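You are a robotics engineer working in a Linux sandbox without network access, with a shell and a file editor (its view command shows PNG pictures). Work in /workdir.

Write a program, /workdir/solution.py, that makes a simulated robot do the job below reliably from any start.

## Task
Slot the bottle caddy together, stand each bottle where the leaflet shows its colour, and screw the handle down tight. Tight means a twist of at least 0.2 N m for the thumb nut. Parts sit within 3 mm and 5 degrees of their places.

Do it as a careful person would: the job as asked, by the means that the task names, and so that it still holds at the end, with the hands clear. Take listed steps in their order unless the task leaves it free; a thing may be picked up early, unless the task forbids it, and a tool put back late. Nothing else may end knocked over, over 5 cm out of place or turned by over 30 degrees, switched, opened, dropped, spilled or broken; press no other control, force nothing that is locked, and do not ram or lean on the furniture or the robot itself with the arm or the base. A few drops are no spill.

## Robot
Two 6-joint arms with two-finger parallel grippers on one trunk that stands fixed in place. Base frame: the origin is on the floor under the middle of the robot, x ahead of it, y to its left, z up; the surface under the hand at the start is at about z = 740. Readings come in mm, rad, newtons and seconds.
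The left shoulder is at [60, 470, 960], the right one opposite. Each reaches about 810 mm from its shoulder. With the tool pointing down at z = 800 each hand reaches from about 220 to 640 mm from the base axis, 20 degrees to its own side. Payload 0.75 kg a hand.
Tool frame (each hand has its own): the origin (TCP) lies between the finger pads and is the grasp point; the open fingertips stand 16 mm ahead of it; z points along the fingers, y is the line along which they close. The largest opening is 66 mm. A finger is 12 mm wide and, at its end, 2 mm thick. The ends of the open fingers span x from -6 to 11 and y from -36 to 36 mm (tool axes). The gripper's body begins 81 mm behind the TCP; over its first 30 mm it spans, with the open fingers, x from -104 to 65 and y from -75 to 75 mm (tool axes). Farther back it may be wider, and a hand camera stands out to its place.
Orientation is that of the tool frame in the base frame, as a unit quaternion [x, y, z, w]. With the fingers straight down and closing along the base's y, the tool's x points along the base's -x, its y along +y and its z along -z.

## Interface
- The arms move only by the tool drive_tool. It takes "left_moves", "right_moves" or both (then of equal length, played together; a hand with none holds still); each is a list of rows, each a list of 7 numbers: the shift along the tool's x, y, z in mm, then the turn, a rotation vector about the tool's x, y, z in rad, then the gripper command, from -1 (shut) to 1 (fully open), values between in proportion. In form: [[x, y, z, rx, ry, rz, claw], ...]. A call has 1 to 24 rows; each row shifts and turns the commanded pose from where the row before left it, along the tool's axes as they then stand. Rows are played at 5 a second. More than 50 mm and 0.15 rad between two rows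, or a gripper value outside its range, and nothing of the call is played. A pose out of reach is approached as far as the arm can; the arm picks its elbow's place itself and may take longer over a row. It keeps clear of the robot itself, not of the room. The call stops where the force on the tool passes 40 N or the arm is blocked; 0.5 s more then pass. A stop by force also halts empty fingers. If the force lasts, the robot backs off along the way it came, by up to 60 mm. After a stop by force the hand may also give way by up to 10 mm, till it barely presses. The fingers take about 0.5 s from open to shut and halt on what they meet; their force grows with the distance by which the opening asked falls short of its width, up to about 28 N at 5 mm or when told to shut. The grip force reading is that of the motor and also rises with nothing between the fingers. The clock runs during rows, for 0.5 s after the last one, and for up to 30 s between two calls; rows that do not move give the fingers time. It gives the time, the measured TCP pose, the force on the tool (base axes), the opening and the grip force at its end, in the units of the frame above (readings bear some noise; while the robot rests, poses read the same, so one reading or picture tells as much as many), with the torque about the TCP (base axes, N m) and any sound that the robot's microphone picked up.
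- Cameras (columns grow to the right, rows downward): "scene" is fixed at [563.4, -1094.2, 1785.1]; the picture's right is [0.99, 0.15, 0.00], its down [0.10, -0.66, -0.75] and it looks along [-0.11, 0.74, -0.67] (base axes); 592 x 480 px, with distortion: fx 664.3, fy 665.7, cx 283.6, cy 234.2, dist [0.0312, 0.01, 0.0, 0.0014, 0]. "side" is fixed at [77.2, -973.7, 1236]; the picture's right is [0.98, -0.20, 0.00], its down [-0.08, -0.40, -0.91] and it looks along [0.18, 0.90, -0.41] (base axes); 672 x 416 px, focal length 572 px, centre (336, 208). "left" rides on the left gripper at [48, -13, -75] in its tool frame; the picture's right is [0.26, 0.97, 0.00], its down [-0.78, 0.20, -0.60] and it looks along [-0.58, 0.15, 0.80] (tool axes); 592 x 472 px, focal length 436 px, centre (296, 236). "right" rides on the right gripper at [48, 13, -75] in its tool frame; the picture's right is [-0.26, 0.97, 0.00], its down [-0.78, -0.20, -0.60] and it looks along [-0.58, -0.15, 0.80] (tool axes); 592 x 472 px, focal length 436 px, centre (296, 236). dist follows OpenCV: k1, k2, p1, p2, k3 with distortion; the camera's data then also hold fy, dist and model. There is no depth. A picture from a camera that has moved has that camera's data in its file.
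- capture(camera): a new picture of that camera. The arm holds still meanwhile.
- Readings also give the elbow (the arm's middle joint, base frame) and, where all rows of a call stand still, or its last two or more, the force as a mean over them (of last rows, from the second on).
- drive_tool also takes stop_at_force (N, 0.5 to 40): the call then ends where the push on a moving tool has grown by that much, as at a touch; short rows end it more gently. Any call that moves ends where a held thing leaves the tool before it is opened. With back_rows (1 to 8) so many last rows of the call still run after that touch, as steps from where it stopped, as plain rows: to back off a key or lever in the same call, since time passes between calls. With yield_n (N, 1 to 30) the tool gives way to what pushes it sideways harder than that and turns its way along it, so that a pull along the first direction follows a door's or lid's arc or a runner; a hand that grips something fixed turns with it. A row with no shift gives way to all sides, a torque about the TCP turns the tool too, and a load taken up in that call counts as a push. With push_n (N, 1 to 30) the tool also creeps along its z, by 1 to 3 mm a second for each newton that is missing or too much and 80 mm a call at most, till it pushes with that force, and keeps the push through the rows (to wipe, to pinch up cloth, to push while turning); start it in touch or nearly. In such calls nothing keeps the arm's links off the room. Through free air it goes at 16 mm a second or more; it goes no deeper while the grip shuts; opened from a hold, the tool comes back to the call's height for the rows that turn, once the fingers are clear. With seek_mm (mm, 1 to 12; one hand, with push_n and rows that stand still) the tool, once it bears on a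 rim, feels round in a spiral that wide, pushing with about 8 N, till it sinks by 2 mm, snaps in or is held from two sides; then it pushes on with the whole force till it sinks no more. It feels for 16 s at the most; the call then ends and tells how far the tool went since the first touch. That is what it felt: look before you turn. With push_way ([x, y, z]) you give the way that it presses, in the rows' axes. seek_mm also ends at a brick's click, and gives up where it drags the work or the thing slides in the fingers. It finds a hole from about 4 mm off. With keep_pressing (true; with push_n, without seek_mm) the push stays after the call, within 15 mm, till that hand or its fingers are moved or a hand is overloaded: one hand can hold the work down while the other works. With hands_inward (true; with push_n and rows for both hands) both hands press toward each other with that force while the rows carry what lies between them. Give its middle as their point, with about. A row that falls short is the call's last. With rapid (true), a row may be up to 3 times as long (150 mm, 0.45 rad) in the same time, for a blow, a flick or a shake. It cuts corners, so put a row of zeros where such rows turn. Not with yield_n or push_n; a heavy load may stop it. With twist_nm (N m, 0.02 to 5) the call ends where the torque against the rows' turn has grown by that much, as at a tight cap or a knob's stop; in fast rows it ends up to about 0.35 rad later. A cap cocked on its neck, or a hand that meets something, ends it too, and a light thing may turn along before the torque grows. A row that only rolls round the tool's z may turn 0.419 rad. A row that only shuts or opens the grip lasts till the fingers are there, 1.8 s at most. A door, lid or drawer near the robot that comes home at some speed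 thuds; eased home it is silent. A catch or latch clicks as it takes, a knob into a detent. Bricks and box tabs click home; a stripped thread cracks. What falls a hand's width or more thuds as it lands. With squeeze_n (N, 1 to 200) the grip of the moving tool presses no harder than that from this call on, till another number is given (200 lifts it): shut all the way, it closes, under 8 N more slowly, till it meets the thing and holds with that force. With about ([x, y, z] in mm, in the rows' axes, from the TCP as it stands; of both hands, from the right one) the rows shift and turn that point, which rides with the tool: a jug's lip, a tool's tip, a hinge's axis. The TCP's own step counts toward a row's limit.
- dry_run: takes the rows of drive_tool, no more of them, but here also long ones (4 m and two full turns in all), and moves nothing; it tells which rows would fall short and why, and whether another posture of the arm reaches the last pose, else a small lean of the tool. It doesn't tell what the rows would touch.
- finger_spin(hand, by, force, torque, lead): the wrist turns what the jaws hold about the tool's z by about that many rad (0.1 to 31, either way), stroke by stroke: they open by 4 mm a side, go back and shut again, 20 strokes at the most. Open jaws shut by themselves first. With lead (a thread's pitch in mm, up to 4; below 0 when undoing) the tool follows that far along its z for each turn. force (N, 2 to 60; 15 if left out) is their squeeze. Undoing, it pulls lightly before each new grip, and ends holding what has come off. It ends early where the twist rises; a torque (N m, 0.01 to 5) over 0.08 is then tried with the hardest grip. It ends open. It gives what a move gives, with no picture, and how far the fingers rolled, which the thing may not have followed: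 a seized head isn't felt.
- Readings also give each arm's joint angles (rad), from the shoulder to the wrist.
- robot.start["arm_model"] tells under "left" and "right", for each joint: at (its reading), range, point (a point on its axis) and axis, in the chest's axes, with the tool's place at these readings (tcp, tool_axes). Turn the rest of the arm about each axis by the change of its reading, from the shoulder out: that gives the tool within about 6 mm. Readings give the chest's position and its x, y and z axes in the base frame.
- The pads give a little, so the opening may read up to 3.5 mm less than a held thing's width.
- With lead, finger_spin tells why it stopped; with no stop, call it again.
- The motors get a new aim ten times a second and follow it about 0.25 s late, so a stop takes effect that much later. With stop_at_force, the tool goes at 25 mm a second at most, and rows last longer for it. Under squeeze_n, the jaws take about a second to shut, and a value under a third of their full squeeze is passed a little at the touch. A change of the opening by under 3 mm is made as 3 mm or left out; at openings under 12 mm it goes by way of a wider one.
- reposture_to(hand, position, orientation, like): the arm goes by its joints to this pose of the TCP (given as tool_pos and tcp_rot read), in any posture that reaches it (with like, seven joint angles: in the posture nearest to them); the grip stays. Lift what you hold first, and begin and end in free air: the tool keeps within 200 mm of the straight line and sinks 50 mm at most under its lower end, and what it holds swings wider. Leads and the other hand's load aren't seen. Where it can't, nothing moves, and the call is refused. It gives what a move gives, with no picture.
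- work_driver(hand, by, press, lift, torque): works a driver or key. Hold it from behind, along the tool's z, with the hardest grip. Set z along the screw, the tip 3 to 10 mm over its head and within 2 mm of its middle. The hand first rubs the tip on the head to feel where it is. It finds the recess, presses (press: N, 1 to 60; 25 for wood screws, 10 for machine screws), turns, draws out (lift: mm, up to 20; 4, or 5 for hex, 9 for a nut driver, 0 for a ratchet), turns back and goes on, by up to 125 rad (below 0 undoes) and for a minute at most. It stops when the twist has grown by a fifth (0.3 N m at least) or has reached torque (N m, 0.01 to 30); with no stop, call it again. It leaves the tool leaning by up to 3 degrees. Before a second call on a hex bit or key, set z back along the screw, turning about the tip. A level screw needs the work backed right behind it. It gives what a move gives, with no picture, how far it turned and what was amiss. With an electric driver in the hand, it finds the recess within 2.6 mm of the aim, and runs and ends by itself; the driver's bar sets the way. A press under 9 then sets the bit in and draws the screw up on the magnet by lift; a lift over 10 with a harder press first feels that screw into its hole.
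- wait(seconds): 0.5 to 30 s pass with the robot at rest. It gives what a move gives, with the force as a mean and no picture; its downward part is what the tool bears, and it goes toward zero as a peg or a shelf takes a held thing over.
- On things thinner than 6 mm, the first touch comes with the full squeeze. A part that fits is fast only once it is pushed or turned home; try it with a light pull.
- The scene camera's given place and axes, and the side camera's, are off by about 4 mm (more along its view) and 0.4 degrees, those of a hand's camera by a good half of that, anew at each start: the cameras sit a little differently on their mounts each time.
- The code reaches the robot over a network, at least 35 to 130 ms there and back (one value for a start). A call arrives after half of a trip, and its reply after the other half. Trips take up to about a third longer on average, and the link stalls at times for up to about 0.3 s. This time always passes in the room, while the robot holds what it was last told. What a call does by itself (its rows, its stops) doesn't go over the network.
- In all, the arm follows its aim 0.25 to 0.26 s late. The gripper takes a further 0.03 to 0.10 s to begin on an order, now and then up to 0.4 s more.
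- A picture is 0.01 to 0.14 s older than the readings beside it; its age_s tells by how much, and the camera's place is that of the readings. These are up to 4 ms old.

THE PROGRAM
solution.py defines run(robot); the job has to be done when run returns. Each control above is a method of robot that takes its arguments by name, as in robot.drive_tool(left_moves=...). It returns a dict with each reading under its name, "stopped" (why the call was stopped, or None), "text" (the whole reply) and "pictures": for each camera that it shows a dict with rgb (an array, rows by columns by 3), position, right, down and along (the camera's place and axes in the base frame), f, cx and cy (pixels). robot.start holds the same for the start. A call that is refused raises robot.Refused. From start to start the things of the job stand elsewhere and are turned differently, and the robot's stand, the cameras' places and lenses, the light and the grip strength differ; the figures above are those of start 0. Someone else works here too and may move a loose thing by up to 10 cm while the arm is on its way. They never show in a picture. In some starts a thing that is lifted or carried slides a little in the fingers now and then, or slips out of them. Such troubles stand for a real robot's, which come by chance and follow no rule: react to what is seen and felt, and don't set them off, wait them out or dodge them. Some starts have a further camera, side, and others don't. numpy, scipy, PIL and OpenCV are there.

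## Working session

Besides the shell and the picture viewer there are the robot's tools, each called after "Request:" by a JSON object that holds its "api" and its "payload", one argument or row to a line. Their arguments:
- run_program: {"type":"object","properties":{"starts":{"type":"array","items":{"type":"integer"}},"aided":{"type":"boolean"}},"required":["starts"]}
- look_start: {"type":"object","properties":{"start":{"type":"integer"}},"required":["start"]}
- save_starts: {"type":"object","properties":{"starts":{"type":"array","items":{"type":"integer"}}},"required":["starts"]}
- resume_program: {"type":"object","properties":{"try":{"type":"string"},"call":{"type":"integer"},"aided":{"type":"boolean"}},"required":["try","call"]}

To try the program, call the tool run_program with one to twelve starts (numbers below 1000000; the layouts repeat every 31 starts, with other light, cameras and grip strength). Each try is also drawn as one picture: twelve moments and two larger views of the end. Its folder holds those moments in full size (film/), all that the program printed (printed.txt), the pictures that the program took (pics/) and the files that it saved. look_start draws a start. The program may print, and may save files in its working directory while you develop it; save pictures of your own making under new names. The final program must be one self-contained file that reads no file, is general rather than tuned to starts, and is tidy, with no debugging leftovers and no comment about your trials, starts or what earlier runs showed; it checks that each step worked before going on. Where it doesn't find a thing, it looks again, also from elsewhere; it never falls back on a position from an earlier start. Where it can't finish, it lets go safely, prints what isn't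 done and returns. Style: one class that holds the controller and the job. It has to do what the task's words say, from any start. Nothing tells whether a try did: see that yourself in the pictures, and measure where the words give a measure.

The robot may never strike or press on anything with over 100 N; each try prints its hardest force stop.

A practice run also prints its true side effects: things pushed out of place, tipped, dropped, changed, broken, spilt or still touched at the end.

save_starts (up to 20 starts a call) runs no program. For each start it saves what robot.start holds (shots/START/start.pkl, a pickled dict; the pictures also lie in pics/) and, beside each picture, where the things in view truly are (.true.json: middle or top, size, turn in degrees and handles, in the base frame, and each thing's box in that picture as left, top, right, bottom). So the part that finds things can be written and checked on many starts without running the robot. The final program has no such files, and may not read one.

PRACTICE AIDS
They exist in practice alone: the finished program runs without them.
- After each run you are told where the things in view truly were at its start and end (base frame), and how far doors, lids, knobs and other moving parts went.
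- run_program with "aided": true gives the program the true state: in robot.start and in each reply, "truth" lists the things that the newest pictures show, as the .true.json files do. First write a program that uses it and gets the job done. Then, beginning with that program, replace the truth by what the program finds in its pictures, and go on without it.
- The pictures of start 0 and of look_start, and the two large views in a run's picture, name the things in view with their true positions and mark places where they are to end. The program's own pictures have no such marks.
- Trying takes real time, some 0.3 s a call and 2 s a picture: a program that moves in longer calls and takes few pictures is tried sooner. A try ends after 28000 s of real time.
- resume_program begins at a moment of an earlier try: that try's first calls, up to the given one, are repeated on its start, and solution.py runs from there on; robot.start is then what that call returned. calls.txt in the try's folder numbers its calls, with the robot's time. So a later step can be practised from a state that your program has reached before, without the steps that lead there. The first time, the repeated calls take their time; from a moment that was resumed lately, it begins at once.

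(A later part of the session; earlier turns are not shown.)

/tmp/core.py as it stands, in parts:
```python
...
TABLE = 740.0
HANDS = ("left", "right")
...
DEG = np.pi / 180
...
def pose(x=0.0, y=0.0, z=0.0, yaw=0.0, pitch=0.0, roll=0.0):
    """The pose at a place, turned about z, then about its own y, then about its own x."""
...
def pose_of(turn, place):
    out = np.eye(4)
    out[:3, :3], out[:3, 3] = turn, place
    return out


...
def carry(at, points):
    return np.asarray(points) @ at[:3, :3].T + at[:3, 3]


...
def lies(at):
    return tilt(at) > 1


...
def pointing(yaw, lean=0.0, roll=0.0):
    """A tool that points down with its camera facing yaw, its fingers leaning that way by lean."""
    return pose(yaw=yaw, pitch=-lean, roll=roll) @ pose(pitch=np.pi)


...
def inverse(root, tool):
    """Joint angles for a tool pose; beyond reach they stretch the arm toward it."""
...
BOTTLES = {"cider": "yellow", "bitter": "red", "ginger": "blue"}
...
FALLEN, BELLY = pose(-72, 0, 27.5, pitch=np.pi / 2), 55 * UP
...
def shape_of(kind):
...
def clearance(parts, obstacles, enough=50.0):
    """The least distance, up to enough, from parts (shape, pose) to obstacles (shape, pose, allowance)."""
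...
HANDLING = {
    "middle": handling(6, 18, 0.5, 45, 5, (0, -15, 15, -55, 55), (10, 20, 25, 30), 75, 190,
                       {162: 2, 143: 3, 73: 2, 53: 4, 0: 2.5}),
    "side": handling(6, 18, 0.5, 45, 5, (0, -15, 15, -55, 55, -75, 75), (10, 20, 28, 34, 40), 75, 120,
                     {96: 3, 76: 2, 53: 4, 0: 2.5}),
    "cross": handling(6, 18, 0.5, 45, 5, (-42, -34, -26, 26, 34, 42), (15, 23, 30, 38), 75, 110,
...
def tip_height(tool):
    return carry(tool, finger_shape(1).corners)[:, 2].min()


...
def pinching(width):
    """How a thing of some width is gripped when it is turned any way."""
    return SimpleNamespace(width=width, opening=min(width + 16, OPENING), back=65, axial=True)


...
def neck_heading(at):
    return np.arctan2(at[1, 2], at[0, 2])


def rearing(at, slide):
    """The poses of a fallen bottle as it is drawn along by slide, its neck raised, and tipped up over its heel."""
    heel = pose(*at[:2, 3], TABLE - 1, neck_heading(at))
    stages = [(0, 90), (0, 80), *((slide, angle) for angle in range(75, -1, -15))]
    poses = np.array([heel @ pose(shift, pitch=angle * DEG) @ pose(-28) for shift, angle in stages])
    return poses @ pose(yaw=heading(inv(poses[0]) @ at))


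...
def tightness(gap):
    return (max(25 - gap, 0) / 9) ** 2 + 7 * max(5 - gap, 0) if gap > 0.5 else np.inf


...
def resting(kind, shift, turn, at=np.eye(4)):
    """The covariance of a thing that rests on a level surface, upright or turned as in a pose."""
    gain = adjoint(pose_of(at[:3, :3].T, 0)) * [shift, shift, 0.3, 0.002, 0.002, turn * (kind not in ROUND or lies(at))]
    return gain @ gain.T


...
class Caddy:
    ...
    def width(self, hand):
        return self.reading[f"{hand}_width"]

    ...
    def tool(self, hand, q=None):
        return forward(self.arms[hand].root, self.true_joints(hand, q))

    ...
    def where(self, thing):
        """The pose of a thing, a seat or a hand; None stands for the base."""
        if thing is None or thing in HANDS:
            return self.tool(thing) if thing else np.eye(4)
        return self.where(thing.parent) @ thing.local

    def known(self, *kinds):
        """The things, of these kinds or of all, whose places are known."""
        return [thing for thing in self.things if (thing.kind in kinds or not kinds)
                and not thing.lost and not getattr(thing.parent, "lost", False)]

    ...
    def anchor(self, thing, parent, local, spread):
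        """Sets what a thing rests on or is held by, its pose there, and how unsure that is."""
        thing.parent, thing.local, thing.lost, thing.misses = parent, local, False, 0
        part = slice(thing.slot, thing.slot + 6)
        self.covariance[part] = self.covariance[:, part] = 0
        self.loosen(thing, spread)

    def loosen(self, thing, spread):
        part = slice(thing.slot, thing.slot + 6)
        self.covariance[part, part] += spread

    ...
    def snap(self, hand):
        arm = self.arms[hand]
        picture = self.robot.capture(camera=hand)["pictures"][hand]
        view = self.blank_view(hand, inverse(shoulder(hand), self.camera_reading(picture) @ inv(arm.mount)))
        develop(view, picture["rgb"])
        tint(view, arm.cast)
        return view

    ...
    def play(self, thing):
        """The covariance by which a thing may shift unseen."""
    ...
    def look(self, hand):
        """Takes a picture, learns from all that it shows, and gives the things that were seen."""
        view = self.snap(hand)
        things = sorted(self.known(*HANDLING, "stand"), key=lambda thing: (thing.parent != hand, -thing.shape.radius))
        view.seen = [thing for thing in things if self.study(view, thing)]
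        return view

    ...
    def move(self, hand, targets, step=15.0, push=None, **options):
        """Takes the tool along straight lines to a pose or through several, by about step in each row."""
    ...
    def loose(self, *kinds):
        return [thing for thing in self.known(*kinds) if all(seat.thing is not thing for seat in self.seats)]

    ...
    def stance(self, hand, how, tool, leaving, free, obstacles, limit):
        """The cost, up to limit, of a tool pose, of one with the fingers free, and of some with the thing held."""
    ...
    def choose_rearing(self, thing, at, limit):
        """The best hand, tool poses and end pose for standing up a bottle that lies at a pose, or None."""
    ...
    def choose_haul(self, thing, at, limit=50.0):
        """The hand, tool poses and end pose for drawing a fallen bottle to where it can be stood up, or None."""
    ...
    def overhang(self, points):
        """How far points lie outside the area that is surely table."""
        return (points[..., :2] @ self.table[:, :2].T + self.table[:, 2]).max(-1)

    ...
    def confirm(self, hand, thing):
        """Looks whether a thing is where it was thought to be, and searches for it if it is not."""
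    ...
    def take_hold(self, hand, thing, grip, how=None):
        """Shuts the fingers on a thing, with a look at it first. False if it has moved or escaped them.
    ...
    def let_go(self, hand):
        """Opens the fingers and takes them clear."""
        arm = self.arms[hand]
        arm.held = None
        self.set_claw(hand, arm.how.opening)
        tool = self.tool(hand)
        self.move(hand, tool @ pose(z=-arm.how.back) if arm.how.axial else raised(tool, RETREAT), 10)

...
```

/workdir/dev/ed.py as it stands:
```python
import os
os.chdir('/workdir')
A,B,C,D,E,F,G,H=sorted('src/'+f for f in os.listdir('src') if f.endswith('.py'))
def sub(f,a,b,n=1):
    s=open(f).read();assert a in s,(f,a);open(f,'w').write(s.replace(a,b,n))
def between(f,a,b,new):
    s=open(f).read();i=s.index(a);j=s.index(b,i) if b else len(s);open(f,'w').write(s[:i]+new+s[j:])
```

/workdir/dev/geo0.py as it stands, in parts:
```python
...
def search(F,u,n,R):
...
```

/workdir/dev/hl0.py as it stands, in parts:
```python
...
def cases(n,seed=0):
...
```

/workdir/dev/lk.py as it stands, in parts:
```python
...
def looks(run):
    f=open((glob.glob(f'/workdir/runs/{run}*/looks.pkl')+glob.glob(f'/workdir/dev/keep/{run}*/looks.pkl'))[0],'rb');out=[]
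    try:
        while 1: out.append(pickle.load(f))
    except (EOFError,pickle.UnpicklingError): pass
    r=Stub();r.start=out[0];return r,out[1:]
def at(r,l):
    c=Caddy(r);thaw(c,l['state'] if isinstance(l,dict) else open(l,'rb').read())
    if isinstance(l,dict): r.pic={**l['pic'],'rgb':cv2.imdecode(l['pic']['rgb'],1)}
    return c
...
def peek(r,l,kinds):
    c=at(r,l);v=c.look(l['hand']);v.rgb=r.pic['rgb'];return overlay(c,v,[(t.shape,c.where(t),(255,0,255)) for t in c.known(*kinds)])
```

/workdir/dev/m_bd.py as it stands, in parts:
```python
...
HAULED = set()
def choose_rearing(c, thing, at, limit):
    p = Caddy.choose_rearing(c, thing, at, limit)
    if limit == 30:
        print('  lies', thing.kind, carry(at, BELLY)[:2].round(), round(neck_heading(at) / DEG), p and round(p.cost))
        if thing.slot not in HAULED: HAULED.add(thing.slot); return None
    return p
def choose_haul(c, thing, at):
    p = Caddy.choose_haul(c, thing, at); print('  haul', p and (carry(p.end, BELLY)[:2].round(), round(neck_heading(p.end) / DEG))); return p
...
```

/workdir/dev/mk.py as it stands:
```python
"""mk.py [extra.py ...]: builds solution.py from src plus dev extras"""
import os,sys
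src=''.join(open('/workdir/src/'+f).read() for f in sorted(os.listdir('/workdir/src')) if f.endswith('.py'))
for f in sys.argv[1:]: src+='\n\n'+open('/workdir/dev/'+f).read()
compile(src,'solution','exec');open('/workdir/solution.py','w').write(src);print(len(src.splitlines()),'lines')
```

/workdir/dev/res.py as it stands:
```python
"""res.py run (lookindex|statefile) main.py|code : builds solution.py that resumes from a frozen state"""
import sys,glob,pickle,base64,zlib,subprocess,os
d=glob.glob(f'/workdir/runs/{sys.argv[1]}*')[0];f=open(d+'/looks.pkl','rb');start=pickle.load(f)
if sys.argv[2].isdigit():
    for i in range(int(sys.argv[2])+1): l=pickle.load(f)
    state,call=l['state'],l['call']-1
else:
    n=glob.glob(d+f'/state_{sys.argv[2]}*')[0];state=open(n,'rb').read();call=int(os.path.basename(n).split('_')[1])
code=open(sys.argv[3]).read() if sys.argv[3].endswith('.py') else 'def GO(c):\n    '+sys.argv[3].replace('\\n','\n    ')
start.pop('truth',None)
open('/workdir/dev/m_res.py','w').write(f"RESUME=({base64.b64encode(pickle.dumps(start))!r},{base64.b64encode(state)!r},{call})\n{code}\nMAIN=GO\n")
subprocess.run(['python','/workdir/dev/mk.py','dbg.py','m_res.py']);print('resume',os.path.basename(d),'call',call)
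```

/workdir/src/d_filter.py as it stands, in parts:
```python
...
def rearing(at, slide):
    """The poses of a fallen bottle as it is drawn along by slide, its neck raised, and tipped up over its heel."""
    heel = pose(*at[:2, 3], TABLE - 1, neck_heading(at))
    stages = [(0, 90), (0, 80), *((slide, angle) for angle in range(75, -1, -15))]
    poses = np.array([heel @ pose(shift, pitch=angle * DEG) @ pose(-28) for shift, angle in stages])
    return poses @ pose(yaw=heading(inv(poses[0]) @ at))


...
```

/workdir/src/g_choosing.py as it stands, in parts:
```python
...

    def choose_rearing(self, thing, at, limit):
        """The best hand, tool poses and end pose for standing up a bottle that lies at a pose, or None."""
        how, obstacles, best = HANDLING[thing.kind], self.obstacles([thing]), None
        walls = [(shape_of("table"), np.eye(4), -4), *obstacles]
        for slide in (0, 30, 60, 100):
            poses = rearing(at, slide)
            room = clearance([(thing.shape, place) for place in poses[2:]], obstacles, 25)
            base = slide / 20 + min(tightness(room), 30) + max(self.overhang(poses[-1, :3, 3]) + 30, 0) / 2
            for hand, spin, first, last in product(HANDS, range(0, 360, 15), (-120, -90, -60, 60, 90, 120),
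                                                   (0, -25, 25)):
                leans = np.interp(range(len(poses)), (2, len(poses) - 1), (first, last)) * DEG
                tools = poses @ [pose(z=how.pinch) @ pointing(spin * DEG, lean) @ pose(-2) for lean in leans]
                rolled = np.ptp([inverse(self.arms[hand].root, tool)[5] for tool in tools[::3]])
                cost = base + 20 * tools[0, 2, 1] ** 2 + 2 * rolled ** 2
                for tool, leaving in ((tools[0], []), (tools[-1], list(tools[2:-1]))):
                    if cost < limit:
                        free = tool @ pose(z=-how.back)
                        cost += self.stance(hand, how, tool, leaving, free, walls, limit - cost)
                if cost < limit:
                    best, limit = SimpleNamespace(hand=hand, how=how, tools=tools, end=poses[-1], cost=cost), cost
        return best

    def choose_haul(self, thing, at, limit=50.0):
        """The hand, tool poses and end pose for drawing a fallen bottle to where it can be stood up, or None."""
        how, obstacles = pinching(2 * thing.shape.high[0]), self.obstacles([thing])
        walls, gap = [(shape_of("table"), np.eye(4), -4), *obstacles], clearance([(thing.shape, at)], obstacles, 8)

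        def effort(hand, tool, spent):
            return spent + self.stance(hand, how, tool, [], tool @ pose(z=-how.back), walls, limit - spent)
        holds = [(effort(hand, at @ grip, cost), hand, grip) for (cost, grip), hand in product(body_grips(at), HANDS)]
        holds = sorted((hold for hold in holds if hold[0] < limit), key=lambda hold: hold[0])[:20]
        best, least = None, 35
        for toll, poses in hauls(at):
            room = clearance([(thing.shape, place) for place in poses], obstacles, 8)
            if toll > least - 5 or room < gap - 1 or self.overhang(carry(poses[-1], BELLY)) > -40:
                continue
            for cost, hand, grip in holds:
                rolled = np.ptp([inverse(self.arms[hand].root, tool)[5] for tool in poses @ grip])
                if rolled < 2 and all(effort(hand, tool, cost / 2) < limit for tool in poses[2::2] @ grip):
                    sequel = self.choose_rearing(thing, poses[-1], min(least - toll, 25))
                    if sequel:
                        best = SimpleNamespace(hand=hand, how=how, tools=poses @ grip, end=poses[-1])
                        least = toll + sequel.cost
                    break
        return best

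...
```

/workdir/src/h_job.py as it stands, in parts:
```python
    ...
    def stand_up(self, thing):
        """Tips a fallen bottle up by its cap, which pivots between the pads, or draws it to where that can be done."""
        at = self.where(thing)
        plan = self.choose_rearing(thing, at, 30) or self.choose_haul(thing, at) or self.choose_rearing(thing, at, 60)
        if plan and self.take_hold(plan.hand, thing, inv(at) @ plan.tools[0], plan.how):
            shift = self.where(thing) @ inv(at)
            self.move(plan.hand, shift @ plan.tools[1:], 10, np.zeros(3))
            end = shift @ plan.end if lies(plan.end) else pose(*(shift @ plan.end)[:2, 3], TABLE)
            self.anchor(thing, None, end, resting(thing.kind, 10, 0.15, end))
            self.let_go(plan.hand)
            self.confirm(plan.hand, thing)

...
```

Request:
{"api": "resume_program", "payload": {
  "try": "054_start330",
  "call": 627,
  "aided": true
}}

```text
start 330: the program ran to its end; ended at 1530 s after 225 calls; force stops 2, the hardest at 47 N; side effects: hb stubby bitter was dropped, not set down; hb stubby bitter was dropped, not set down; hb stubby cider was dropped, not set down; picture: runs/057_start330/film.png
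truly, at the start (base frame, mm): caddy frame middle [431.0, -19.0, 834.0], turned 155.0 degrees; side board middle [311.0, 311.0, 779.0], turned -98.0 degrees; side board middle [349.0, 306.0, 779.0], turned -98.0 degrees; middle board middle [386.0, 300.0, 779.0], turned -98.0 degrees; cross board middle [424.0, 295.0, 779.0], turned -98.0 degrees; cross board middle [462.0, 290.0, 779.0], turned -98.0 degrees; bitter stubby bottle middle [656.0, -183.0, 812.0], turned -34.0 degrees; bitter stubby bottle middle [508.0, -264.0, 812.0], turned -146.0 degrees; cider stubby bottle middle [353.0, -437.0, 812.0], turned 174.0 degrees; cider stubby bottle middle [362.0, -344.0, 812.0], turned 86.0 degrees; ginger stubby bottle middle [363.0, -221.0, 812.0], turned 52.0 degrees; ginger stubby bottle middle [559.0, -437.0, 812.0], turned -80.0 degrees; handle bar middle [626.0, 276.0, 747.0], turned 123.0 degrees; thumb nut middle [560.0, 142.0, 747.0], turned -69.0 degrees; thumb nut middle [377.0, 166.0, 747.0], turned 75.0 degrees; board stand middle [386.0, 300.0, 751.0], turned -98.0 degrees
truly, at the end (base frame, mm): caddy frame middle [376.0, -39.0, 834.0], turned 172.0 degrees; side board middle [385.0, 28.0, 783.0], turned -8.0 degrees; side board middle [367.0, -106.0, 783.0], turned -8.0 degrees; middle board middle [376.0, -40.0, 783.0], turned -8.0 degrees; cross board middle [410.0, -44.0, 783.0], turned -98.0 degrees; cross board middle [343.0, -35.0, 783.0], turned -98.0 degrees; bitter stubby bottle middle [415.0, -341.0, 812.0], turned 131.0 degrees; bitter stubby bottle middle [449.0, -14.0, 824.0], turned -71.0 degrees; cider stubby bottle middle [381.0, -6.0, 824.0], turned 136.0 degrees; cider stubby bottle middle [373.0, -74.0, 824.0], turned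 154.0 degrees; ginger stubby bottle middle [358.0, -223.0, 812.0], turned 48.0 degrees; ginger stubby bottle middle [559.0, -437.0, 812.0], turned -80.0 degrees; handle bar middle [626.0, 276.0, 747.0], turned 123.0 degrees; thumb nut middle [560.0, 142.0, 747.0], turned -69.0 degrees; thumb nut middle [377.0, 166.0, 747.0], turned 75.0 degrees; board stand middle [385.0, 301.0, 751.0], turned -98.0 degrees
4 0 first 120 last 0 True 26.2 24.3 [-3.2 -3.4 11.1]
4 -3 first 121 last 0 False 27.0 0.0 [-1.   0.3 -0.8]
  no hold
4 0 first 90 last -25 False 25.9 0.0 [ 1.1 -0.4  0. ]
  no hold
  no hold
  no hold
4 -3 first -90 last 25 True 47.7 47.7 [0.8 0.3 0.8]
4 0 first 90 last -25 True 26.8 25.2 [-0.7 -0.2  1.1]
4 -3 first 90 last 0 True 25.9 24.4 [-3.7 -2.5  6.2]
not lying
bottles 0.5,-0.8|0.4,-0.6  0.9,-0.8|1.9,-1.1  0.1,0.8|0.8,0.9 twists []
calls 852 looks 70 cpu 44
```

```bash
cd /workdir && cat > /tmp/v.py <<'E'
from lk import *
r,L=looks(sys.argv[1]);ims=[]
for l in L:
    c=at(r,l)
    if 15<c.width(l['hand'])<35:
        im=cv2.rotate(cv2.imdecode(l['pic']['rgb'],1)[:,:,::-1],cv2.ROTATE_180)[112:412,140:460].copy();cv2.putText(im,str(c.width(l['hand'])),(5,290),0,.7,(0,255,255),2);ims.append(im)
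ims=ims[:8]
while len(ims)%4: ims.append(ims[0]*0)
cv2.imwrite('/workdir/view/a.png',np.vstack([np.hstack(ims[i:i+4]) for i in range(0,len(ims),4)]))
E
dev/py /tmp/v.py 057; grep -B3 "take_hold -> False" runs/057_start330/log.txt | cut -c1-150 | grep -v "w 47\|^--" | head -20
```

```text
[668]     drive_ r 2  t1166 [ 399.5 -369.6  766.3] F [ 1.  -1.1  2.9] Mz -0.05 g 22.2 w 25.3  
[669]     drive_ r 2  t1167 [ 398.9 -369.7  765.4] F [-0.8 -1.2  0.3] Mz 0.03 g 0.1 w 48.4  
[670]     drive_ r 7  t1169 [ 399.6 -369.9  800.5] F [ 0.4  0.5 -2.5] Mz 0.0 g 0.1 w 48.4  
[670] take_hold -> False
[740]     drive_ r 2  t1305 [ 422.2 -455.8  764.2] F [2.6 1.  4. ] Mz -0.13 g 22.3 w 25.6  
[742] take_hold -> False
[747]     drive_ r 2  t1316 [ 420.  -455.3  766.4] F [0.2 0.2 1.7] Mz -0.01 g 21.8 w 25.6  
[749] take_hold -> False
[754]     drive_ r 2  t1331 [ 418.9 -459.7  763.8] F [-0.1 -0.7  1.6] Mz 0.0 g 22.1 w 24.8  
[756] take_hold -> False
```

View /workdir/view/a.png

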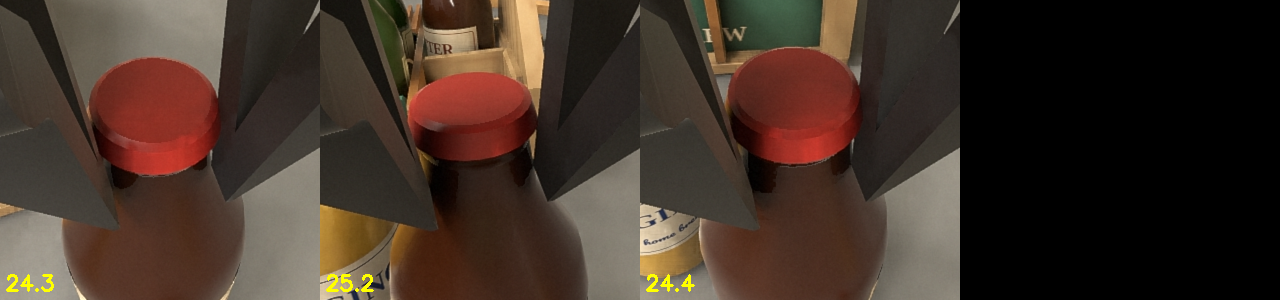

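```bash
cd /workdir && cat > /tmp/v.py <<'E'
from lk import *
for run in sys.argv[1:]:
  r,L=looks(run);k=0
  for i,l in enumerate(L):
    c=at(r,l);h=l['hand']
    if 15<c.width(h)<35:
        t=min(c.known(*BOTTLES),key=lambda t:norm(carry(c.where(t),[0,0,141])-c.tool(h)[:3,3]))
        if run=='055':
            ang=[90,82,77,64,49,34,14,5][i-1];t=[t for t in c.known('bitter') if lies(t.local)][0];a=pose(*c.tool(h)[:3,3],neck_heading(t.local),ang*DEG)@pose(z=-141)
        else: a=pose_of(c.where(t)[:3,:3],c.tool(h)[:3,3])@pose(z=-141)
        c.anchor(t,h,inv(c.tool(h))@a,0);c.loosen(t,9*c.play(t));v=c.look(h);v=c.look(h)
        print(run,i,c.width(h),t in v.seen,'cap in tool',carry(t.local,[0,0,141]).round(1),'axis',t.local[:3,2].round(2));k+=1
        if k>7: break
E
dev/py /tmp/v.py 055 057 054_start330
```

```text
055 1 26.6 True cap in tool [0.8 0.1 2.1] axis [ 0.86 -0.    0.5 ]
055 2 26.6 True cap in tool [0.7 0.5 0.5] axis [ 0.84 -0.    0.54]
055 3 26.6 True cap in tool [0.7 0.3 0.5] axis [ 0.84 -0.01  0.54]
055 4 26.2 True cap in tool [-0.8 -0.   1.5] axis [0.98 0.   0.19]
055 5 25.8 True cap in tool [-3.1 -0.3  2.6] axis [ 0.97  0.   -0.24]
055 6 26.8 True cap in tool [0.7 0.  1.8] axis [ 0.79  0.   -0.62]
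055 7 26.6 True cap in tool [-2.3 -0.   0.4] axis [ 0.39 -0.   -0.92]
055 8 26.2 True cap in tool [-4.7 -0.  -2.5] axis [ 0.09 -0.   -1.  ]
057 1 24.3 True cap in tool [-9.6 -0.   0.9] axis [-0.05 -0.01 -1.  ]
057 60 25.2 True cap in tool [-11.3   0.1   3.3] axis [-0.41 -0.   -0.91]
057 65 24.4 True cap in tool [-10.6  -0.5  -1.5] axis [-0.07 -0.02 -1.  ]
054_start330 17 18.1 False cap in tool [ 0. -0.  0.] axis [-0.34  0.   -0.94]
054_start330 32 18.0 False cap in tool [-0. -0. -0.] axis [-0.33 -0.01 -0.94]
054_start330 33 18.0 False cap in tool [-0.  0.  0.] axis [-0.17  0.01 -0.98]
054_start330 46 18.0 False cap in tool [0. 0. 0.] axis [-0.16 -0.   -0.99]
054_start330 47 18.0 False cap in tool [0. 0. 0.] axis [-0.34  0.01 -0.94]
054_start330 60 18.0 False cap in tool [-0. -0. -0.] axis [-0.31 -0.01 -0.95]
054_start330 67 18.3 False cap in tool [-0.  0. -0.] axis [-0.5   0.01 -0.87]
054_start330 80 18.1 False cap in tool [-0. -0.  0.] axis [-0.49  0.   -0.87]
```

```bash
cd /workdir && cat > /tmp/e.py <<'E'
from ed import *
between(G,'    def choose_rearing(','    def choose_haul',
'''    def choose_rearing(self, thing, at, limit):
        """The best hand, tool poses and end pose for standing up a bottle that lies at a pose, or None.

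        As the bottle pivots between the pads, its cap creeps toward their edge, so the hand had better turn along.
        """
        how, obstacles, best = HANDLING[thing.kind], self.obstacles([thing]), None
        walls = [(shape_of("table"), np.eye(4), -4), *obstacles]
        pivots = np.radians(list(product((-120, -90, -60, 60, 90, 120), (0, -25, 25, -40, 40))))
        for slide in (0, 30, 60, 100):
            poses = rearing(at, slide)
            room = clearance([(thing.shape, place) for place in poses[2:]], obstacles, 25)
            base = slide / 20 + min(tightness(room), 30) + max(self.overhang(poses[-1, :3, 3]) + 30, 0) / 2
            for hand, spin, ends in product(HANDS, range(0, 360, 15), pivots):
                cost = base + 20 * np.ptp(np.sin(ends)) ** 2 + 20 * (at @ pointing(spin * DEG))[2, 1] ** 2
                if cost >= limit:
                    continue
                leans = np.interp(range(len(poses)), (2, len(poses) - 1), ends)
                tools = poses @ [pose(z=how.pinch - 1) @ pointing(spin * DEG, lean) @ pose(-2) for lean in leans]
                cost += 2 * np.ptp([inverse(self.arms[hand].root, tool)[5] for tool in tools[::3]]) ** 2
                for tool, leaving in ((tools[0], []), (tools[-1], list(tools[2:-1]))):
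                    if cost < limit:
                        free = tool @ pose(z=-how.back)
                        cost += self.stance(hand, how, tool, leaving, free, walls, limit - cost)
                if cost < limit:
                    best, limit = SimpleNamespace(hand=hand, how=how, tools=tools, end=poses[-1], cost=cost), cost
        return best

''')
sub(H,'self.choose_rearing(thing, at, 30) or','self.choose_rearing(thing, at, 22) or')
sub(G,'best, least = None, 35','best, least = None, 30')
sub(G,'min(least - toll, 25))','min(least - toll, 18))')
E
dev/py /tmp/e.py; cat > /tmp/go.py <<'E'
def GO(c):
    t=[t for t in c.known('bitter') if lies(t.local)][0];rng=np.random.default_rng(0)
    for k in range(12):
        for _ in range(5):
            at=c.where(t)
            if t.lost or not lies(at): print('not lying');return
            plan=c.choose_rearing(t,at,60);h=plan.hand;c.snags=[];tools=plan.tools;g=inv(at)@tools[0]
            if c.take_hold(h,t,g,plan.how): break
            print('  no hold')
        else: return
        shift=c.where(t)@inv(at);w=c.width(h);ok=c.move(h,shift@tools[1:],10,np.zeros(3))
        print(round(neck_heading(at)/DEG),'cost',round(plan.cost),'first',round(np.degrees(np.arctan2(g[2,0],-g[2,2]))),'last',round(np.degrees(np.arctan2(tools[-1][2,0],-tools[-1][2,2]))),ok,w,c.width(h),np.array(c.reading[h+'_contact_force']))
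        c.anchor(t,None,pose(*(shift@plan.end)[:2,3],TABLE),resting(t.kind,10,0));c.snap(h);c.let_go(h);c.confirm(h,t)
        for _ in range(40):
            if t.lost or lies(t.local): break
            a=c.where(t)@pose(yaw=rng.uniform(0,6.28))@pose(100)@FALLEN
            if clearance([(t.shape,a)],c.obstacles([t]),30)<30: continue
            p=c.choose_rearing(t,a,22)
            if p and norm((p.end-c.where(t))[:2,3])<5 and c.take_hold(p.hand,t,inv(c.where(t))@p.tools[-1],p.how):
                c.move(p.hand,p.tools[-2::-1],7,np.zeros(3));c.anchor(t,None,a,resting(t.kind,10,.15,a));c.let_go(p.hand);c.confirm(p.hand,t)
E
dev/py res.py 054_start330 247 /tmp/go.py
```

```text
2694 lines
resume 054_start330 call 627
```

Request:
{"api": "resume_program", "payload": {
  "try": "054_start330",
  "call": 627,
  "aided": true
}}

```text
start 330: the program ran to its end; ended at 1189 s after 56 calls; force stops 0; side effects: hb stubby bitter was dropped, not set down; hb stubby bitter was dropped, not set down; hb stubby cider was dropped, not set down; picture: runs/058_start330/film.png
truly, at the start (base frame, mm): caddy frame middle [431.0, -19.0, 834.0], turned 155.0 degrees; side board middle [311.0, 311.0, 779.0], turned -98.0 degrees; side board middle [349.0, 306.0, 779.0], turned -98.0 degrees; middle board middle [386.0, 300.0, 779.0], turned -98.0 degrees; cross board middle [424.0, 295.0, 779.0], turned -98.0 degrees; cross board middle [462.0, 290.0, 779.0], turned -98.0 degrees; bitter stubby bottle middle [656.0, -183.0, 812.0], turned -34.0 degrees; bitter stubby bottle middle [508.0, -264.0, 812.0], turned -146.0 degrees; cider stubby bottle middle [353.0, -437.0, 812.0], turned 174.0 degrees; cider stubby bottle middle [362.0, -344.0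, 812.0], turned 86.0 degrees; ginger stubby bottle middle [363.0, -221.0, 812.0], turned 52.0 degrees; ginger stubby bottle middle [559.0, -437.0, 812.0], turned -80.0 degrees; handle bar middle [626.0, 276.0, 747.0], turned 123.0 degrees; thumb nut middle [560.0, 142.0, 747.0], turned -69.0 degrees; thumb nut middle [377.0, 166.0, 747.0], turned 75.0 degrees; board stand middle [386.0, 300.0, 751.0], turned -98.0 degrees
truly, at the end (base frame, mm): caddy frame middle [376.0, -39.0, 834.0], turned 172.0 degrees; side board middle [385.0, 28.0, 783.0], turned -8.0 degrees; side board middle [367.0, -106.0, 783.0], turned -8.0 degrees; middle board middle [376.0, -40.0, 783.0], turned -8.0 degrees; cross board middle [410.0, -44.0, 783.0], turned -98.0 degrees; cross board middle [343.0, -35.0, 783.0], turned -98.0 degrees; bitter stubby bottle middle [604.0, -199.0, 767.0], turned -79.0 degrees; bitter stubby bottle middle [449.0, -14.0, 824.0], turned -71.0 degrees; cider stubby bottle middle [381.0, -6.0, 824.0], turned 136.0 degrees; cider stubby bottle middle [373.0, -74.0, 824.0], turned 154.0 degrees; ginger stubby bottle middle [358.0, -223.0, 812.0], turned 48.0 degrees; ginger stubby bottle middle [559.0, -437.0, 812.0], turned -80.0 degrees; handle bar middle [626.0, 276.0, 747.0], turned 123.0 degrees; thumb nut middle [560.0, 142.0, 747.0], turned -69.0 degrees; thumb nut middle [377.0, 166.0, 747.0], turned 75.0 degrees; leaflet middle [855.0, 176.0, 873.0], turned -94.0 degrees
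-103 cost 8 first 120 last 25 True 27.0 27.0 [-1.4 -1.3 10. ]
  no hold
  no hold
  no hold
  no hold
  no hold
bottles 0.8,-0.5|0.4,-0.6  1.0,-0.7|1.9,-1.1  0.2,0.9|0.8,0.9 twists []
calls 683 looks 10 cpu 7
```

```bash
cd /workdir && grep -v "w 4[78]" runs/058_start330/log.txt | cut -c1-150 | tail -24; cat > /tmp/v.py <<'E'
from lk import *
r,L=looks('058');ims=[cv2.resize(peek(r,l,['bitter']),None,fx=.7,fy=.7) for l in L[4:7]]
cv2.imwrite('/workdir/view/a.png',np.hstack(ims))
c=at(r,L[6]);t=[t for t in c.known('bitter') if lies(t.local)][0];c.snags=[];p=c.choose_rearing(t,t.local,60);print(p.cost,inv(t.local)@p.tools[0],p.tools[0],tip_height(p.tools[0]))
E
dev/py /tmp/v.py
```

```text
[642] take_hold -> True
[643]     drive_ r 24  t1112 [ 638.1 -195.8  823.9] F [-4.2 -1.4  1.3] Mz -0.07 g 21.4 w 27.1  
[644]     drive_ r 17  t1116 [ 667.2 -189.2  771.3] F [-7.2 -1.2  4.4] Mz -0.06 g 21.1 w 27.1  
[647]   look#4 r bit69/38 | moved ['bit[ 0.1  9.4  6.3  0.4  0.1 -0. ]']
[647] TAKE_HOLD right bitter[ 535.4 -214.4  767.4]  
[649]   look#5 r bit60/42 | moved ['bit[0.  2.1 2.  1.2 0.1 0. ]']
[651]     drive_ r 2  t1125 [ 672.8 -182.5  765. ] F [-2.3 -0.5 -0.2] Mz -0.02 g 21.6 w 24.4  
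[653] take_hold -> False
[653] TAKE_HOLD right bitter[ 536.8 -211.8  767.4]  
[656]   look#6 r bit64/90 | moved ['bit[ 0.1  1.8 -1.3  2.4  0.1  0. ]']
[658]     drive_ r 2  t1140 [ 669.2 -185.3  764.2] F [-2.3 -2.1  2. ] Mz 0.0 g 21.8 w 24.9  
[660] take_hold -> False
[660] TAKE_HOLD right bitter[ 535.1 -210.4  767.3]  
[663]   look#7 r bit59/43 | moved []
[665]     drive_ r 2  t1155 [ 673.  -184.4  766.5] F [-6.2 -2.5  1.1] Mz -0.01 g 22.1 w 25.1  
[667] take_hold -> False
[667] TAKE_HOLD right bitter[ 536.4 -211.8  767.2]  
[671]   look#8 r bit66/89 | moved ['bit[ 0.   1.8 -1.7  1.4  0.1  0. ]']
[673]     drive_ r 2  t1170 [ 668.2 -185.   763.6] F [ 0.2 -0.4  0.2] Mz 0.0 g 22.3 w 24.9  
[675] take_hold -> False
[675] TAKE_HOLD right bitter[ 534.4 -210.4  767.2]  
[678]   look#9 r bit59/46 | moved []
[680]     drive_ r 2  t1186 [ 672.  -183.9  764.4] F [-3.5 -0.8 -0.1] Mz 0.0 g 21.8 w 24.4  
[682] take_hold -> False
10.06197387720033 [[  0.5   -0.     0.87  -0.89]
 [  0.     1.    -0.     0.  ]
 [ -0.87   0.     0.5  141.73]
 [  0.     0.     0.     1.  ]] [[  -0.84   -0.24    0.49  674.42]
 [  -0.21    0.97    0.12 -177.98]
 [  -0.5    -0.     -0.87  768.  ]
 [   0.      0.      0.      1.  ]] 749.8933608152105
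```

```bash
cd /workdir && cat > /tmp/e.py <<'E'
from ed import *
sub(G,'''        how, obstacles, best = HANDLING[thing.kind], self.obstacles([thing]), None
        walls = [(shape_of("table"), np.eye(4), -4), *obstacles]
''','''        how, obstacles, best = pinching(HANDLING[thing.kind].width - 2), self.obstacles([thing]), None
        walls, cap = [(shape_of("table"), np.eye(4), -4), *obstacles], pose(z=HANDLING[thing.kind].pinch - 1)
''')
sub(G,'[pose(z=how.pinch - 1) @ pointing','[cap @ pointing')
E
dev/py /tmp/e.py; python - <<'E'
import glob,re,collections,numpy as np
W=collections.defaultdict(list)
for f in glob.glob('/workdir/runs/03[89]*/log.txt')+glob.glob('/workdir/runs/04[07]*/log.txt')+glob.glob('/workdir/runs/05[0-4]*/log.txt'):
    txt=open(f).read()
    for m in re.finditer(r'PICK ([a-z]+)',txt):
        part=txt[m.end():m.end()+3000].split('pick ->')[0];k=re.search(r' g ([123]\d\.\d) w (\S+)',part)
        if k: W['bottle' if m.group(1) in('cider','bitter','ginger') else m.group(1)].append(float(k.group(2)))
for k,v in W.items(): print(k,len(v),np.sort(v)[:8],np.median(v),max(v))
E
dev/py res.py 054_start330 247 /tmp/go.py
```

```text
bottle 286 [26.8 26.9 26.9 26.9 26.9 26.9 26.9 26.9] 27.3 27.8
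nut 110 [ 0.   0.  21.9 24.1 24.1 24.2 24.2 24.2] 24.6 25.2
middle 38 [4.8 4.8 4.8 4.8 4.8 4.8 4.9 4.9] 4.95 5.2
side 68 [4.8 4.8 4.8 4.8 4.8 4.8 4.8 4.8] 4.9 5.2
cross 65 [4.7 4.7 4.7 4.7 4.8 4.8 4.8 4.8] 4.9 5.2
handle 34 [ 0. 23. 23. 23. 23. 23. 23. 23.] 23.1 23.7
2694 lines
resume 054_start330 call 627
```

Request:
{"api": "resume_program", "payload": {
  "try": "054_start330",
  "call": 627,
  "aided": true
}}

```text
start 330: the program ran to its end; ended at 1442 s after 179 calls; force stops 0; side effects: hb stubby bitter was dropped, not set down; hb stubby bitter was dropped, not set down; hb stubby cider was dropped, not set down; picture: runs/059_start330/film.png
truly, at the start (base frame, mm): caddy frame middle [431.0, -19.0, 834.0], turned 155.0 degrees; side board middle [311.0, 311.0, 779.0], turned -98.0 degrees; side board middle [349.0, 306.0, 779.0], turned -98.0 degrees; middle board middle [386.0, 300.0, 779.0], turned -98.0 degrees; cross board middle [424.0, 295.0, 779.0], turned -98.0 degrees; cross board middle [462.0, 290.0, 779.0], turned -98.0 degrees; bitter stubby bottle middle [656.0, -183.0, 812.0], turned -34.0 degrees; bitter stubby bottle middle [508.0, -264.0, 812.0], turned -146.0 degrees; cider stubby bottle middle [353.0, -437.0, 812.0], turned 174.0 degrees; cider stubby bottle middle [362.0, -344.0, 812.0], turned 86.0 degrees; ginger stubby bottle middle [363.0, -221.0, 812.0], turned 52.0 degrees; ginger stubby bottle middle [559.0, -437.0, 812.0], turned -80.0 degrees; handle bar middle [626.0, 276.0, 747.0], turned 123.0 degrees; thumb nut middle [560.0, 142.0, 747.0], turned -69.0 degrees; thumb nut middle [377.0, 166.0, 747.0], turned 75.0 degrees; board stand middle [386.0, 300.0, 751.0], turned -98.0 degrees
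truly, at the end (base frame, mm): caddy frame middle [376.0, -39.0, 834.0], turned 172.0 degrees; side board middle [385.0, 28.0, 783.0], turned -8.0 degrees; side board middle [367.0, -106.0, 783.0], turned -8.0 degrees; middle board middle [376.0, -40.0, 783.0], turned -8.0 degrees; cross board middle [410.0, -44.0, 783.0], turned -98.0 degrees; cross board middle [343.0, -35.0, 783.0], turned -98.0 degrees; bitter stubby bottle middle [648.0, -243.0, 767.0], turned -83.0 degrees; bitter stubby bottle middle [449.0, -14.0, 824.0], turned -71.0 degrees; cider stubby bottle middle [381.0, -6.0, 824.0], turned 136.0 degrees; cider stubby bottle middle [373.0, -74.0, 824.0], turned 154.0 degrees; ginger stubby bottle middle [358.0, -223.0, 812.0], turned 48.0 degrees; ginger stubby bottle middle [559.0, -437.0, 812.0], turned -80.0 degrees; handle bar middle [626.0, 276.0, 747.0], turned 123.0 degrees; thumb nut middle [560.0, 142.0, 747.0], turned -69.0 degrees; thumb nut middle [377.0, 166.0, 747.0], turned 75.0 degrees; board stand middle [385.0, 301.0, 751.0], turned -98.0 degrees
-103 cost 8 first 120 last 40 True 26.2 25.3 [-1.7 -2.2  7.6]
13 cost 8 first -120 last -40 True 26.6 24.4 [ 5.   1.4 -1.8]
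7 cost 13 first -120 last -40 True 25.3 24.1 [ 4.9  2.6 -1.4]
-29 cost 5 first -120 last -40 True 25.1 24.4 [2.1 1.4 2.7]
-25 cost 5 first -120 last -40 True 25.3 24.4 [3.7 1.4 1.4]
-1 cost 9 first -120 last -40 True 25.3 24.1 [ 3.7  1.5 -1.8]
11 cost 12 first -120 last -40 True 26.1 24.4 [ 4.1  1.2 -0.1]
62 cost 6 first 120 last 40 True 25.3 24.1 [4.5 2.6 0.6]
-49 cost 16 first 120 last 40 True 26.7 25.6 [4.9 2.4 2.9]
 AttributeError("'NoneType' object has no attribute 'hand'")
bottles 0.8,-0.4|0.4,-0.6  1.0,-0.7|1.9,-1.1  0.2,0.9|0.8,0.9 twists []
calls 806 looks 45 cpu 21
```

```bash
cd /workdir && cat > /tmp/v2.py <<'E'
from lk import *
for run in sys.argv[1:]:
  r,L=looks(run)
  for i,l in enumerate(L):
    c=at(r,l);h=l['hand']
    if 15<c.width(h)<35:
        t=min(c.known(*BOTTLES),key=lambda t:norm(carry(c.where(t),[0,0,141])-c.tool(h)[:3,3]))
        a=pose_of(c.where(t)[:3,:3],c.tool(h)[:3,3])@pose(z=-141)
        c.anchor(t,h,inv(c.tool(h))@a,0);c.loosen(t,9*c.play(t));v=c.look(h);v=c.look(h)
        print(run,i,c.width(h),t in v.seen,'cap in tool',carry(t.local,[0,0,141]).round(1),'axis',t.local[:3,2].round(2))
E
dev/py /tmp/v2.py 059 058
```

```text
059 1 25.3 True cap in tool [-3.8 -0.1 -0.7] axis [ 0.64 -0.02 -0.77]
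059 6 24.4 True cap in tool [ 8.3 -0.  -6.6] axis [-0.64 -0.01 -0.77]
059 11 24.1 True cap in tool [ 8.9  0.3 -5.9] axis [-0.65  0.   -0.76]
059 16 24.4 True cap in tool [ 9.1  0.2 -4.3] axis [-0.65  0.01 -0.76]
059 21 24.4 True cap in tool [ 9.3  0.3 -4.6] axis [-0.65  0.01 -0.76]
059 26 24.1 True cap in tool [ 8.  -0.1 -7.2] axis [-0.65 -0.   -0.76]
059 31 24.4 True cap in tool [ 9.6  0.1 -4.5] axis [-0.65 -0.   -0.76]
059 36 24.1 True cap in tool [-3.8 -0.1 -5. ] axis [ 0.64  0.   -0.77]
059 41 25.6 True cap in tool [-2.6 -0.1 -0.2] axis [ 0.64 -0.01 -0.76]
058 1 27.0 True cap in tool [-2.2 -0.2  4.3] axis [ 0.42 -0.02 -0.91]
```

```bash
cd /workdir && cat > /tmp/e.py <<'E'
from ed import *
between(G,'    def choose_rearing(','    def choose_haul',
'''    def choose_rearing(self, thing, at, limit):
        """The best hand, tool poses and end pose for standing up a bottle that lies at a pose, or None.

        As the bottle pivots between the pads, its cap creeps across them, so the hand had better turn along.
        """
        how, obstacles, best = pinching(HANDLING[thing.kind].width - 2), self.obstacles([thing]), None
        walls, cap = [(shape_of("table"), np.eye(4), -4), *obstacles], pose(z=HANDLING[thing.kind].pinch)
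        leans = np.radians(list(product((-120, -90, -60, 60, 90, 120), (0, -25, 25, -40, 40))))
        for slide in (0, 30, 60, 100):
            poses = rearing(at, slide)
            parts = np.r_[0, 0, np.linspace(0, 1, len(poses) - 2)]
            room = clearance([(thing.shape, place) for place in poses[2:]], obstacles, 25)
            base = slide / 20 + min(tightness(room), 30) + max(self.overhang(poses[-1, :3, 3]) + 30, 0) / 2
            for hand, spin, (first, last) in product(HANDS, np.arange(0, 360, 15) * DEG, leans):
                cost = base + 20 * (np.sin(first) - np.sin(last)) ** 2 + 20 * (at @ pointing(spin))[2, 1] ** 2
                if cost >= limit:
                    continue
                tools = poses @ [cap @ pointing(spin, first + part * (last - first))
                                 @ pose(np.sign(first) * (6 * part - 3) - 2) for part in parts]
                cost += 2 * np.ptp([inverse(self.arms[hand].root, tool)[5] for tool in tools[::3]]) ** 2
                for tool, leaving in ((tools[0], []), (tools[-1], list(tools[2:-1]))):
                    if cost < limit:
                        free = tool @ pose(z=-how.back)
                        cost += self.stance(hand, how, tool, leaving, free, walls, limit - cost)
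                if cost < limit:
                    best, limit = SimpleNamespace(hand=hand, how=how, tools=tools, end=poses[-1], cost=cost), cost
        return best

''')
E
dev/py /tmp/e.py; sed -i 's/p=c.choose_rearing(t,a,22)/p=c.choose_rearing(t,a,14) if carry(a,BELLY)[0]<560 else None/; s/default_rng(0)/default_rng(3)/' /tmp/go.py; dev/py res.py 054_start330 247 /tmp/go.py
```

```text
2695 lines
resume 054_start330 call 627
```

Request:
{"api": "resume_program", "payload": {
  "try": "054_start330",
  "call": 627,
  "aided": true
}}

```text
start 330: the program ran to its end; ended at 1575 s after 240 calls; force stops 0; side effects: hb stubby bitter was dropped, not set down; hb stubby bitter was dropped, not set down; hb stubby cider was dropped, not set down; picture: runs/060_start330/film.png
truly, at the start (base frame, mm): caddy frame middle [431.0, -19.0, 834.0], turned 155.0 degrees; side board middle [311.0, 311.0, 779.0], turned -98.0 degrees; side board middle [349.0, 306.0, 779.0], turned -98.0 degrees; middle board middle [386.0, 300.0, 779.0], turned -98.0 degrees; cross board middle [424.0, 295.0, 779.0], turned -98.0 degrees; cross board middle [462.0, 290.0, 779.0], turned -98.0 degrees; bitter stubby bottle middle [656.0, -183.0, 812.0], turned -34.0 degrees; bitter stubby bottle middle [508.0, -264.0, 812.0], turned -146.0 degrees; cider stubby bottle middle [353.0, -437.0, 812.0], turned 174.0 degrees; cider stubby bottle middle [362.0, -344.0, 812.0], turned 86.0 degrees; ginger stubby bottle middle [363.0, -221.0, 812.0], turned 52.0 degrees; ginger stubby bottle middle [559.0, -437.0, 812.0], turned -80.0 degrees; handle bar middle [626.0, 276.0, 747.0], turned 123.0 degrees; thumb nut middle [560.0, 142.0, 747.0], turned -69.0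 degrees; thumb nut middle [377.0, 166.0, 747.0], turned 75.0 degrees; board stand middle [386.0, 300.0, 751.0], turned -98.0 degrees
truly, at the end (base frame, mm): caddy frame middle [376.0, -39.0, 834.0], turned 172.0 degrees; side board middle [385.0, 28.0, 783.0], turned -8.0 degrees; side board middle [367.0, -106.0, 783.0], turned -8.0 degrees; middle board middle [376.0, -40.0, 783.0], turned -8.0 degrees; cross board middle [410.0, -44.0, 783.0], turned -98.0 degrees; cross board middle [343.0, -35.0, 783.0], turned -98.0 degrees; bitter stubby bottle middle [558.0, -176.0, 767.0], turned -13.0 degrees; bitter stubby bottle middle [449.0, -14.0, 824.0], turned -71.0 degrees; cider stubby bottle middle [381.0, -6.0, 824.0], turned 136.0 degrees; cider stubby bottle middle [373.0, -74.0, 824.0], turned 154.0 degrees; ginger stubby bottle middle [358.0, -223.0, 812.0], turned 48.0 degrees; ginger stubby bottle middle [559.0, -437.0, 812.0], turned -80.0 degrees; handle bar middle [626.0, 276.0, 747.0], turned 123.0 degrees; thumb nut middle [377.0, 166.0, 747.0], turned 75.0 degrees; board stand middle [385.0, 301.0, 751.0], turned -98.0 degrees; leaflet middle [855.0, 176.0, 873.0], turned -94.0 degrees
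-103 cost 8 first 120 last 40 True 26.6 25.6 [-4.6 -1.3 13.1]
55 cost 7 first -120 last -40 True 25.5 24.3 [4.6 1.8 0.3]
-100 cost 7 first 120 last 40 True 27.3 26.6 [-3.   0.1 10.1]
-116 cost 8 first 120 last 40 True 26.6 25.6 [-1.6 -0.5 12. ]
51 cost 4 first -120 last -40 True 24.4 24.1 [4.2 2.1 0.9]
-112 cost 7 first 120 last 40 True 27.0 25.8 [-2.6 -0.3 14.7]
70 cost 2 first 120 last 40 True 25.9 25.3 [3.2 1.5 4.4]
64 cost 2 first 120 last 40 True 26.2 24.4 [4.2 1.3 4. ]
73 cost 2 first 120 last 40 True 25.3 24.4 [3.5 1.6 2.4]
61 cost 3 first 120 last 40 True 25.3 24.4 [5.5 0.7 0.3]
67 cost 3 first -120 last -40 True 26.6 24.4 [2.6 2.1 3.4]
77 cost 6 first -120 last -40 True 25.1 24.4 [4.1 1.3 2.9]
bottles 0.8,-0.4|0.4,-0.6  1.0,-0.7|1.9,-1.1  0.2,0.9|0.8,0.9 twists []
calls 867 looks 60 cpu 30
```

```bash
cd /workdir && dev/py /tmp/v2.py 060; cat > dev/hl2.py <<'E'
from hl0 import *
seed=int(sys.argv[1]);N=collections.Counter();T=time.time()
for i,(c,t) in enumerate(cases(150,seed)):
    if time.time()-T>420: break
    def plan():
        if c.choose_rearing(t,t.local,22): return 'rear'
        if c.choose_haul(t,t.local): return 'haul'
        if c.choose_rearing(t,t.local,60): return 'tight'
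    p=plan()
    if not p:
        for o in c.loose(*BOTTLES):
            if o is not t: o.lost=True
        p=f'later {plan()}'
    N[p]+=1
print(N)
E
(timeout 560 dev/py hl2.py 0 > /tmp/h0.txt 2>&1 &  timeout 560 dev/py hl2.py 1 > /tmp/h1.txt 2>&1; wait); cat /tmp/h0.txt /tmp/h1.txt
```

```text
060 1 25.6 True cap in tool [-6.1 -0.   3.5] axis [ 0.64 -0.03 -0.77]
060 6 24.3 True cap in tool [10.5  0.  -3.8] axis [-0.65  0.   -0.76]
060 11 26.6 True cap in tool [-3.3 -0.2  4.3] axis [ 0.64 -0.03 -0.77]
060 16 25.6 True cap in tool [-5.8 -0.1  2.9] axis [ 0.64 -0.03 -0.77]
060 21 24.1 True cap in tool [10.4 -0.1 -3.3] axis [-0.65 -0.01 -0.76]
060 26 25.8 True cap in tool [-5.  -0.1  3.1] axis [ 0.65 -0.03 -0.76]
060 31 25.3 True cap in tool [-5.8 -0.1  1.6] axis [ 0.64  0.02 -0.76]
060 36 24.4 True cap in tool [-7.   0.1  0.4] axis [ 0.64  0.02 -0.76]
060 41 24.4 True cap in tool [-6.6  0.  -0.7] axis [ 0.64  0.02 -0.77]
060 46 24.4 True cap in tool [-6.3  0.1 -1.2] axis [ 0.64  0.02 -0.77]
060 51 24.4 True cap in tool [11.3  0.2 -2.7] axis [-0.64 -0.01 -0.77]
060 56 24.4 True cap in tool [11.4  0.  -2.4] axis [-0.65 -0.03 -0.76]
Counter({'rear': 62, 'haul': 27, 'later haul': 3, 'tight': 2})
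Counter({'rear': 84, 'haul': 31, 'later haul': 3, 'tight': 3, 'later None': 2})
```

```bash
cd /workdir && cat > /tmp/e.py <<'E'
from ed import *
sub(G,'''                tools = poses @ [cap @ pointing(spin, first + part * (last - first))
                                 @ pose(np.sign(first) * (6 * part - 3) - 2) for part in parts]
''','''                tools = poses @ [cap @ pointing(spin, first + part * (last - first)) @ pose(-2) for part in parts]
''')
sub(G,'pose(z=HANDLING[thing.kind].pinch)\n        leans','pose(z=HANDLING[thing.kind].pinch - 1)\n        leans')
sub(D,'''    """The poses of a fallen bottle as it is drawn along by slide, its neck raised, and tipped up over its heel."""
    heel = pose(*at[:2, 3], TABLE - 1, neck_heading(at))
    stages = [(0, 90), (0, 80), *((slide, angle) for angle in range(75, -1, -15))]
''','''    """The poses of a fallen bottle as it is drawn along by slide and tipped up over its heel, which slips back."""
    heel = pose(*at[:2, 3], TABLE, neck_heading(at))
    stages = [(0, 90), (0, 80), *np.linspace((slide, 75), (slide - 8, 0), 6)]
''')
E
dev/py /tmp/e.py; sed -i 's/default_rng(3)/default_rng(4)/' /tmp/go.py; dev/py res.py 054_start330 247 /tmp/go.py
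```

```text
2694 lines
resume 054_start330 call 627
```

Request:
{"api": "resume_program", "payload": {
  "try": "054_start330",
  "call": 627,
  "aided": true
}}

```text
start 330: the program ran to its end; ended at 1103 s after 12 calls; force stops 0; side effects: hb stubby bitter was dropped, not set down; hb stubby bitter was dropped, not set down; hb stubby cider was dropped, not set down; picture: runs/061_start330/film.png
truly, at the start (base frame, mm): caddy frame middle [431.0, -19.0, 834.0], turned 155.0 degrees; side board middle [311.0, 311.0, 779.0], turned -98.0 degrees; side board middle [349.0, 306.0, 779.0], turned -98.0 degrees; middle board middle [386.0, 300.0, 779.0], turned -98.0 degrees; cross board middle [424.0, 295.0, 779.0], turned -98.0 degrees; cross board middle [462.0, 290.0, 779.0], turned -98.0 degrees; bitter stubby bottle middle [656.0, -183.0, 812.0], turned -34.0 degrees; bitter stubby bottle middle [508.0, -264.0, 812.0], turned -146.0 degrees; cider stubby bottle middle [353.0, -437.0, 812.0], turned 174.0 degrees; cider stubby bottle middle [362.0, -344.0, 812.0], turned 86.0 degrees; ginger stubby bottle middle [363.0, -221.0, 812.0], turned 52.0 degrees; ginger stubby bottle middle [559.0, -437.0, 812.0], turned -80.0 degrees; handle bar middle [626.0, 276.0, 747.0], turned 123.0 degrees; thumb nut middle [560.0, 142.0, 747.0], turned -69.0 degrees; thumb nut middle [377.0, 166.0, 747.0], turned 75.0 degrees; board stand middle [386.0, 300.0, 751.0], turned -98.0 degrees
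truly, at the end (base frame, mm): caddy frame middle [376.0, -39.0, 834.0], turned 172.0 degrees; side board middle [385.0, 28.0, 783.0], turned -8.0 degrees; side board middle [367.0, -106.0, 783.0], turned -8.0 degrees; middle board middle [376.0, -40.0, 783.0], turned -8.0 degrees; cross board middle [410.0, -44.0, 783.0], turned -98.0 degrees; cross board middle [343.0, -35.0, 783.0], turned -98.0 degrees; bitter stubby bottle middle [496.0, -264.0, 812.0], turned -30.0 degrees; bitter stubby bottle middle [449.0, -14.0, 824.0], turned -71.0 degrees; cider stubby bottle middle [381.0, -6.0, 824.0], turned 136.0 degrees; cider stubby bottle middle [373.0, -74.0, 824.0], turned 154.0 degrees; ginger stubby bottle middle [358.0, -223.0, 812.0], turned 48.0 degrees; ginger stubby bottle middle [559.0, -437.0, 812.0], turned -80.0 degrees; handle bar middle [626.0, 276.0, 747.0], turned 123.0 degrees; thumb nut middle [560.0, 142.0, 747.0], turned -69.0 degrees; thumb nut middle [377.0, 166.0, 747.0], turned 75.0 degrees; board stand middle [385.0, 301.0, 751.0], turned -98.0 degrees
-103 cost 9 first 120 last 25 True 27.0 27.0 [-3.7 -1.6  9. ]
not lying
bottles 0.8,-0.5|0.4,-0.6  1.0,-0.7|1.9,-1.1  0.2,0.9|0.8,0.9 twists []
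calls 639 looks 3 cpu 4
```

```bash
cd /workdir && dev/py /tmp/v2.py 061; python dev/mk.py; awk 'length>120' solution.py; python /tmp/unused.py | grep -v "local handling"
```

```text
061 1 27.0 True cap in tool [-2.1 -0.2  4.8] axis [ 0.42 -0.01 -0.91]
2571 lines
unused func run
unused func __init__
attrs never read set()
Counter({115: 52, 120: 8})
```

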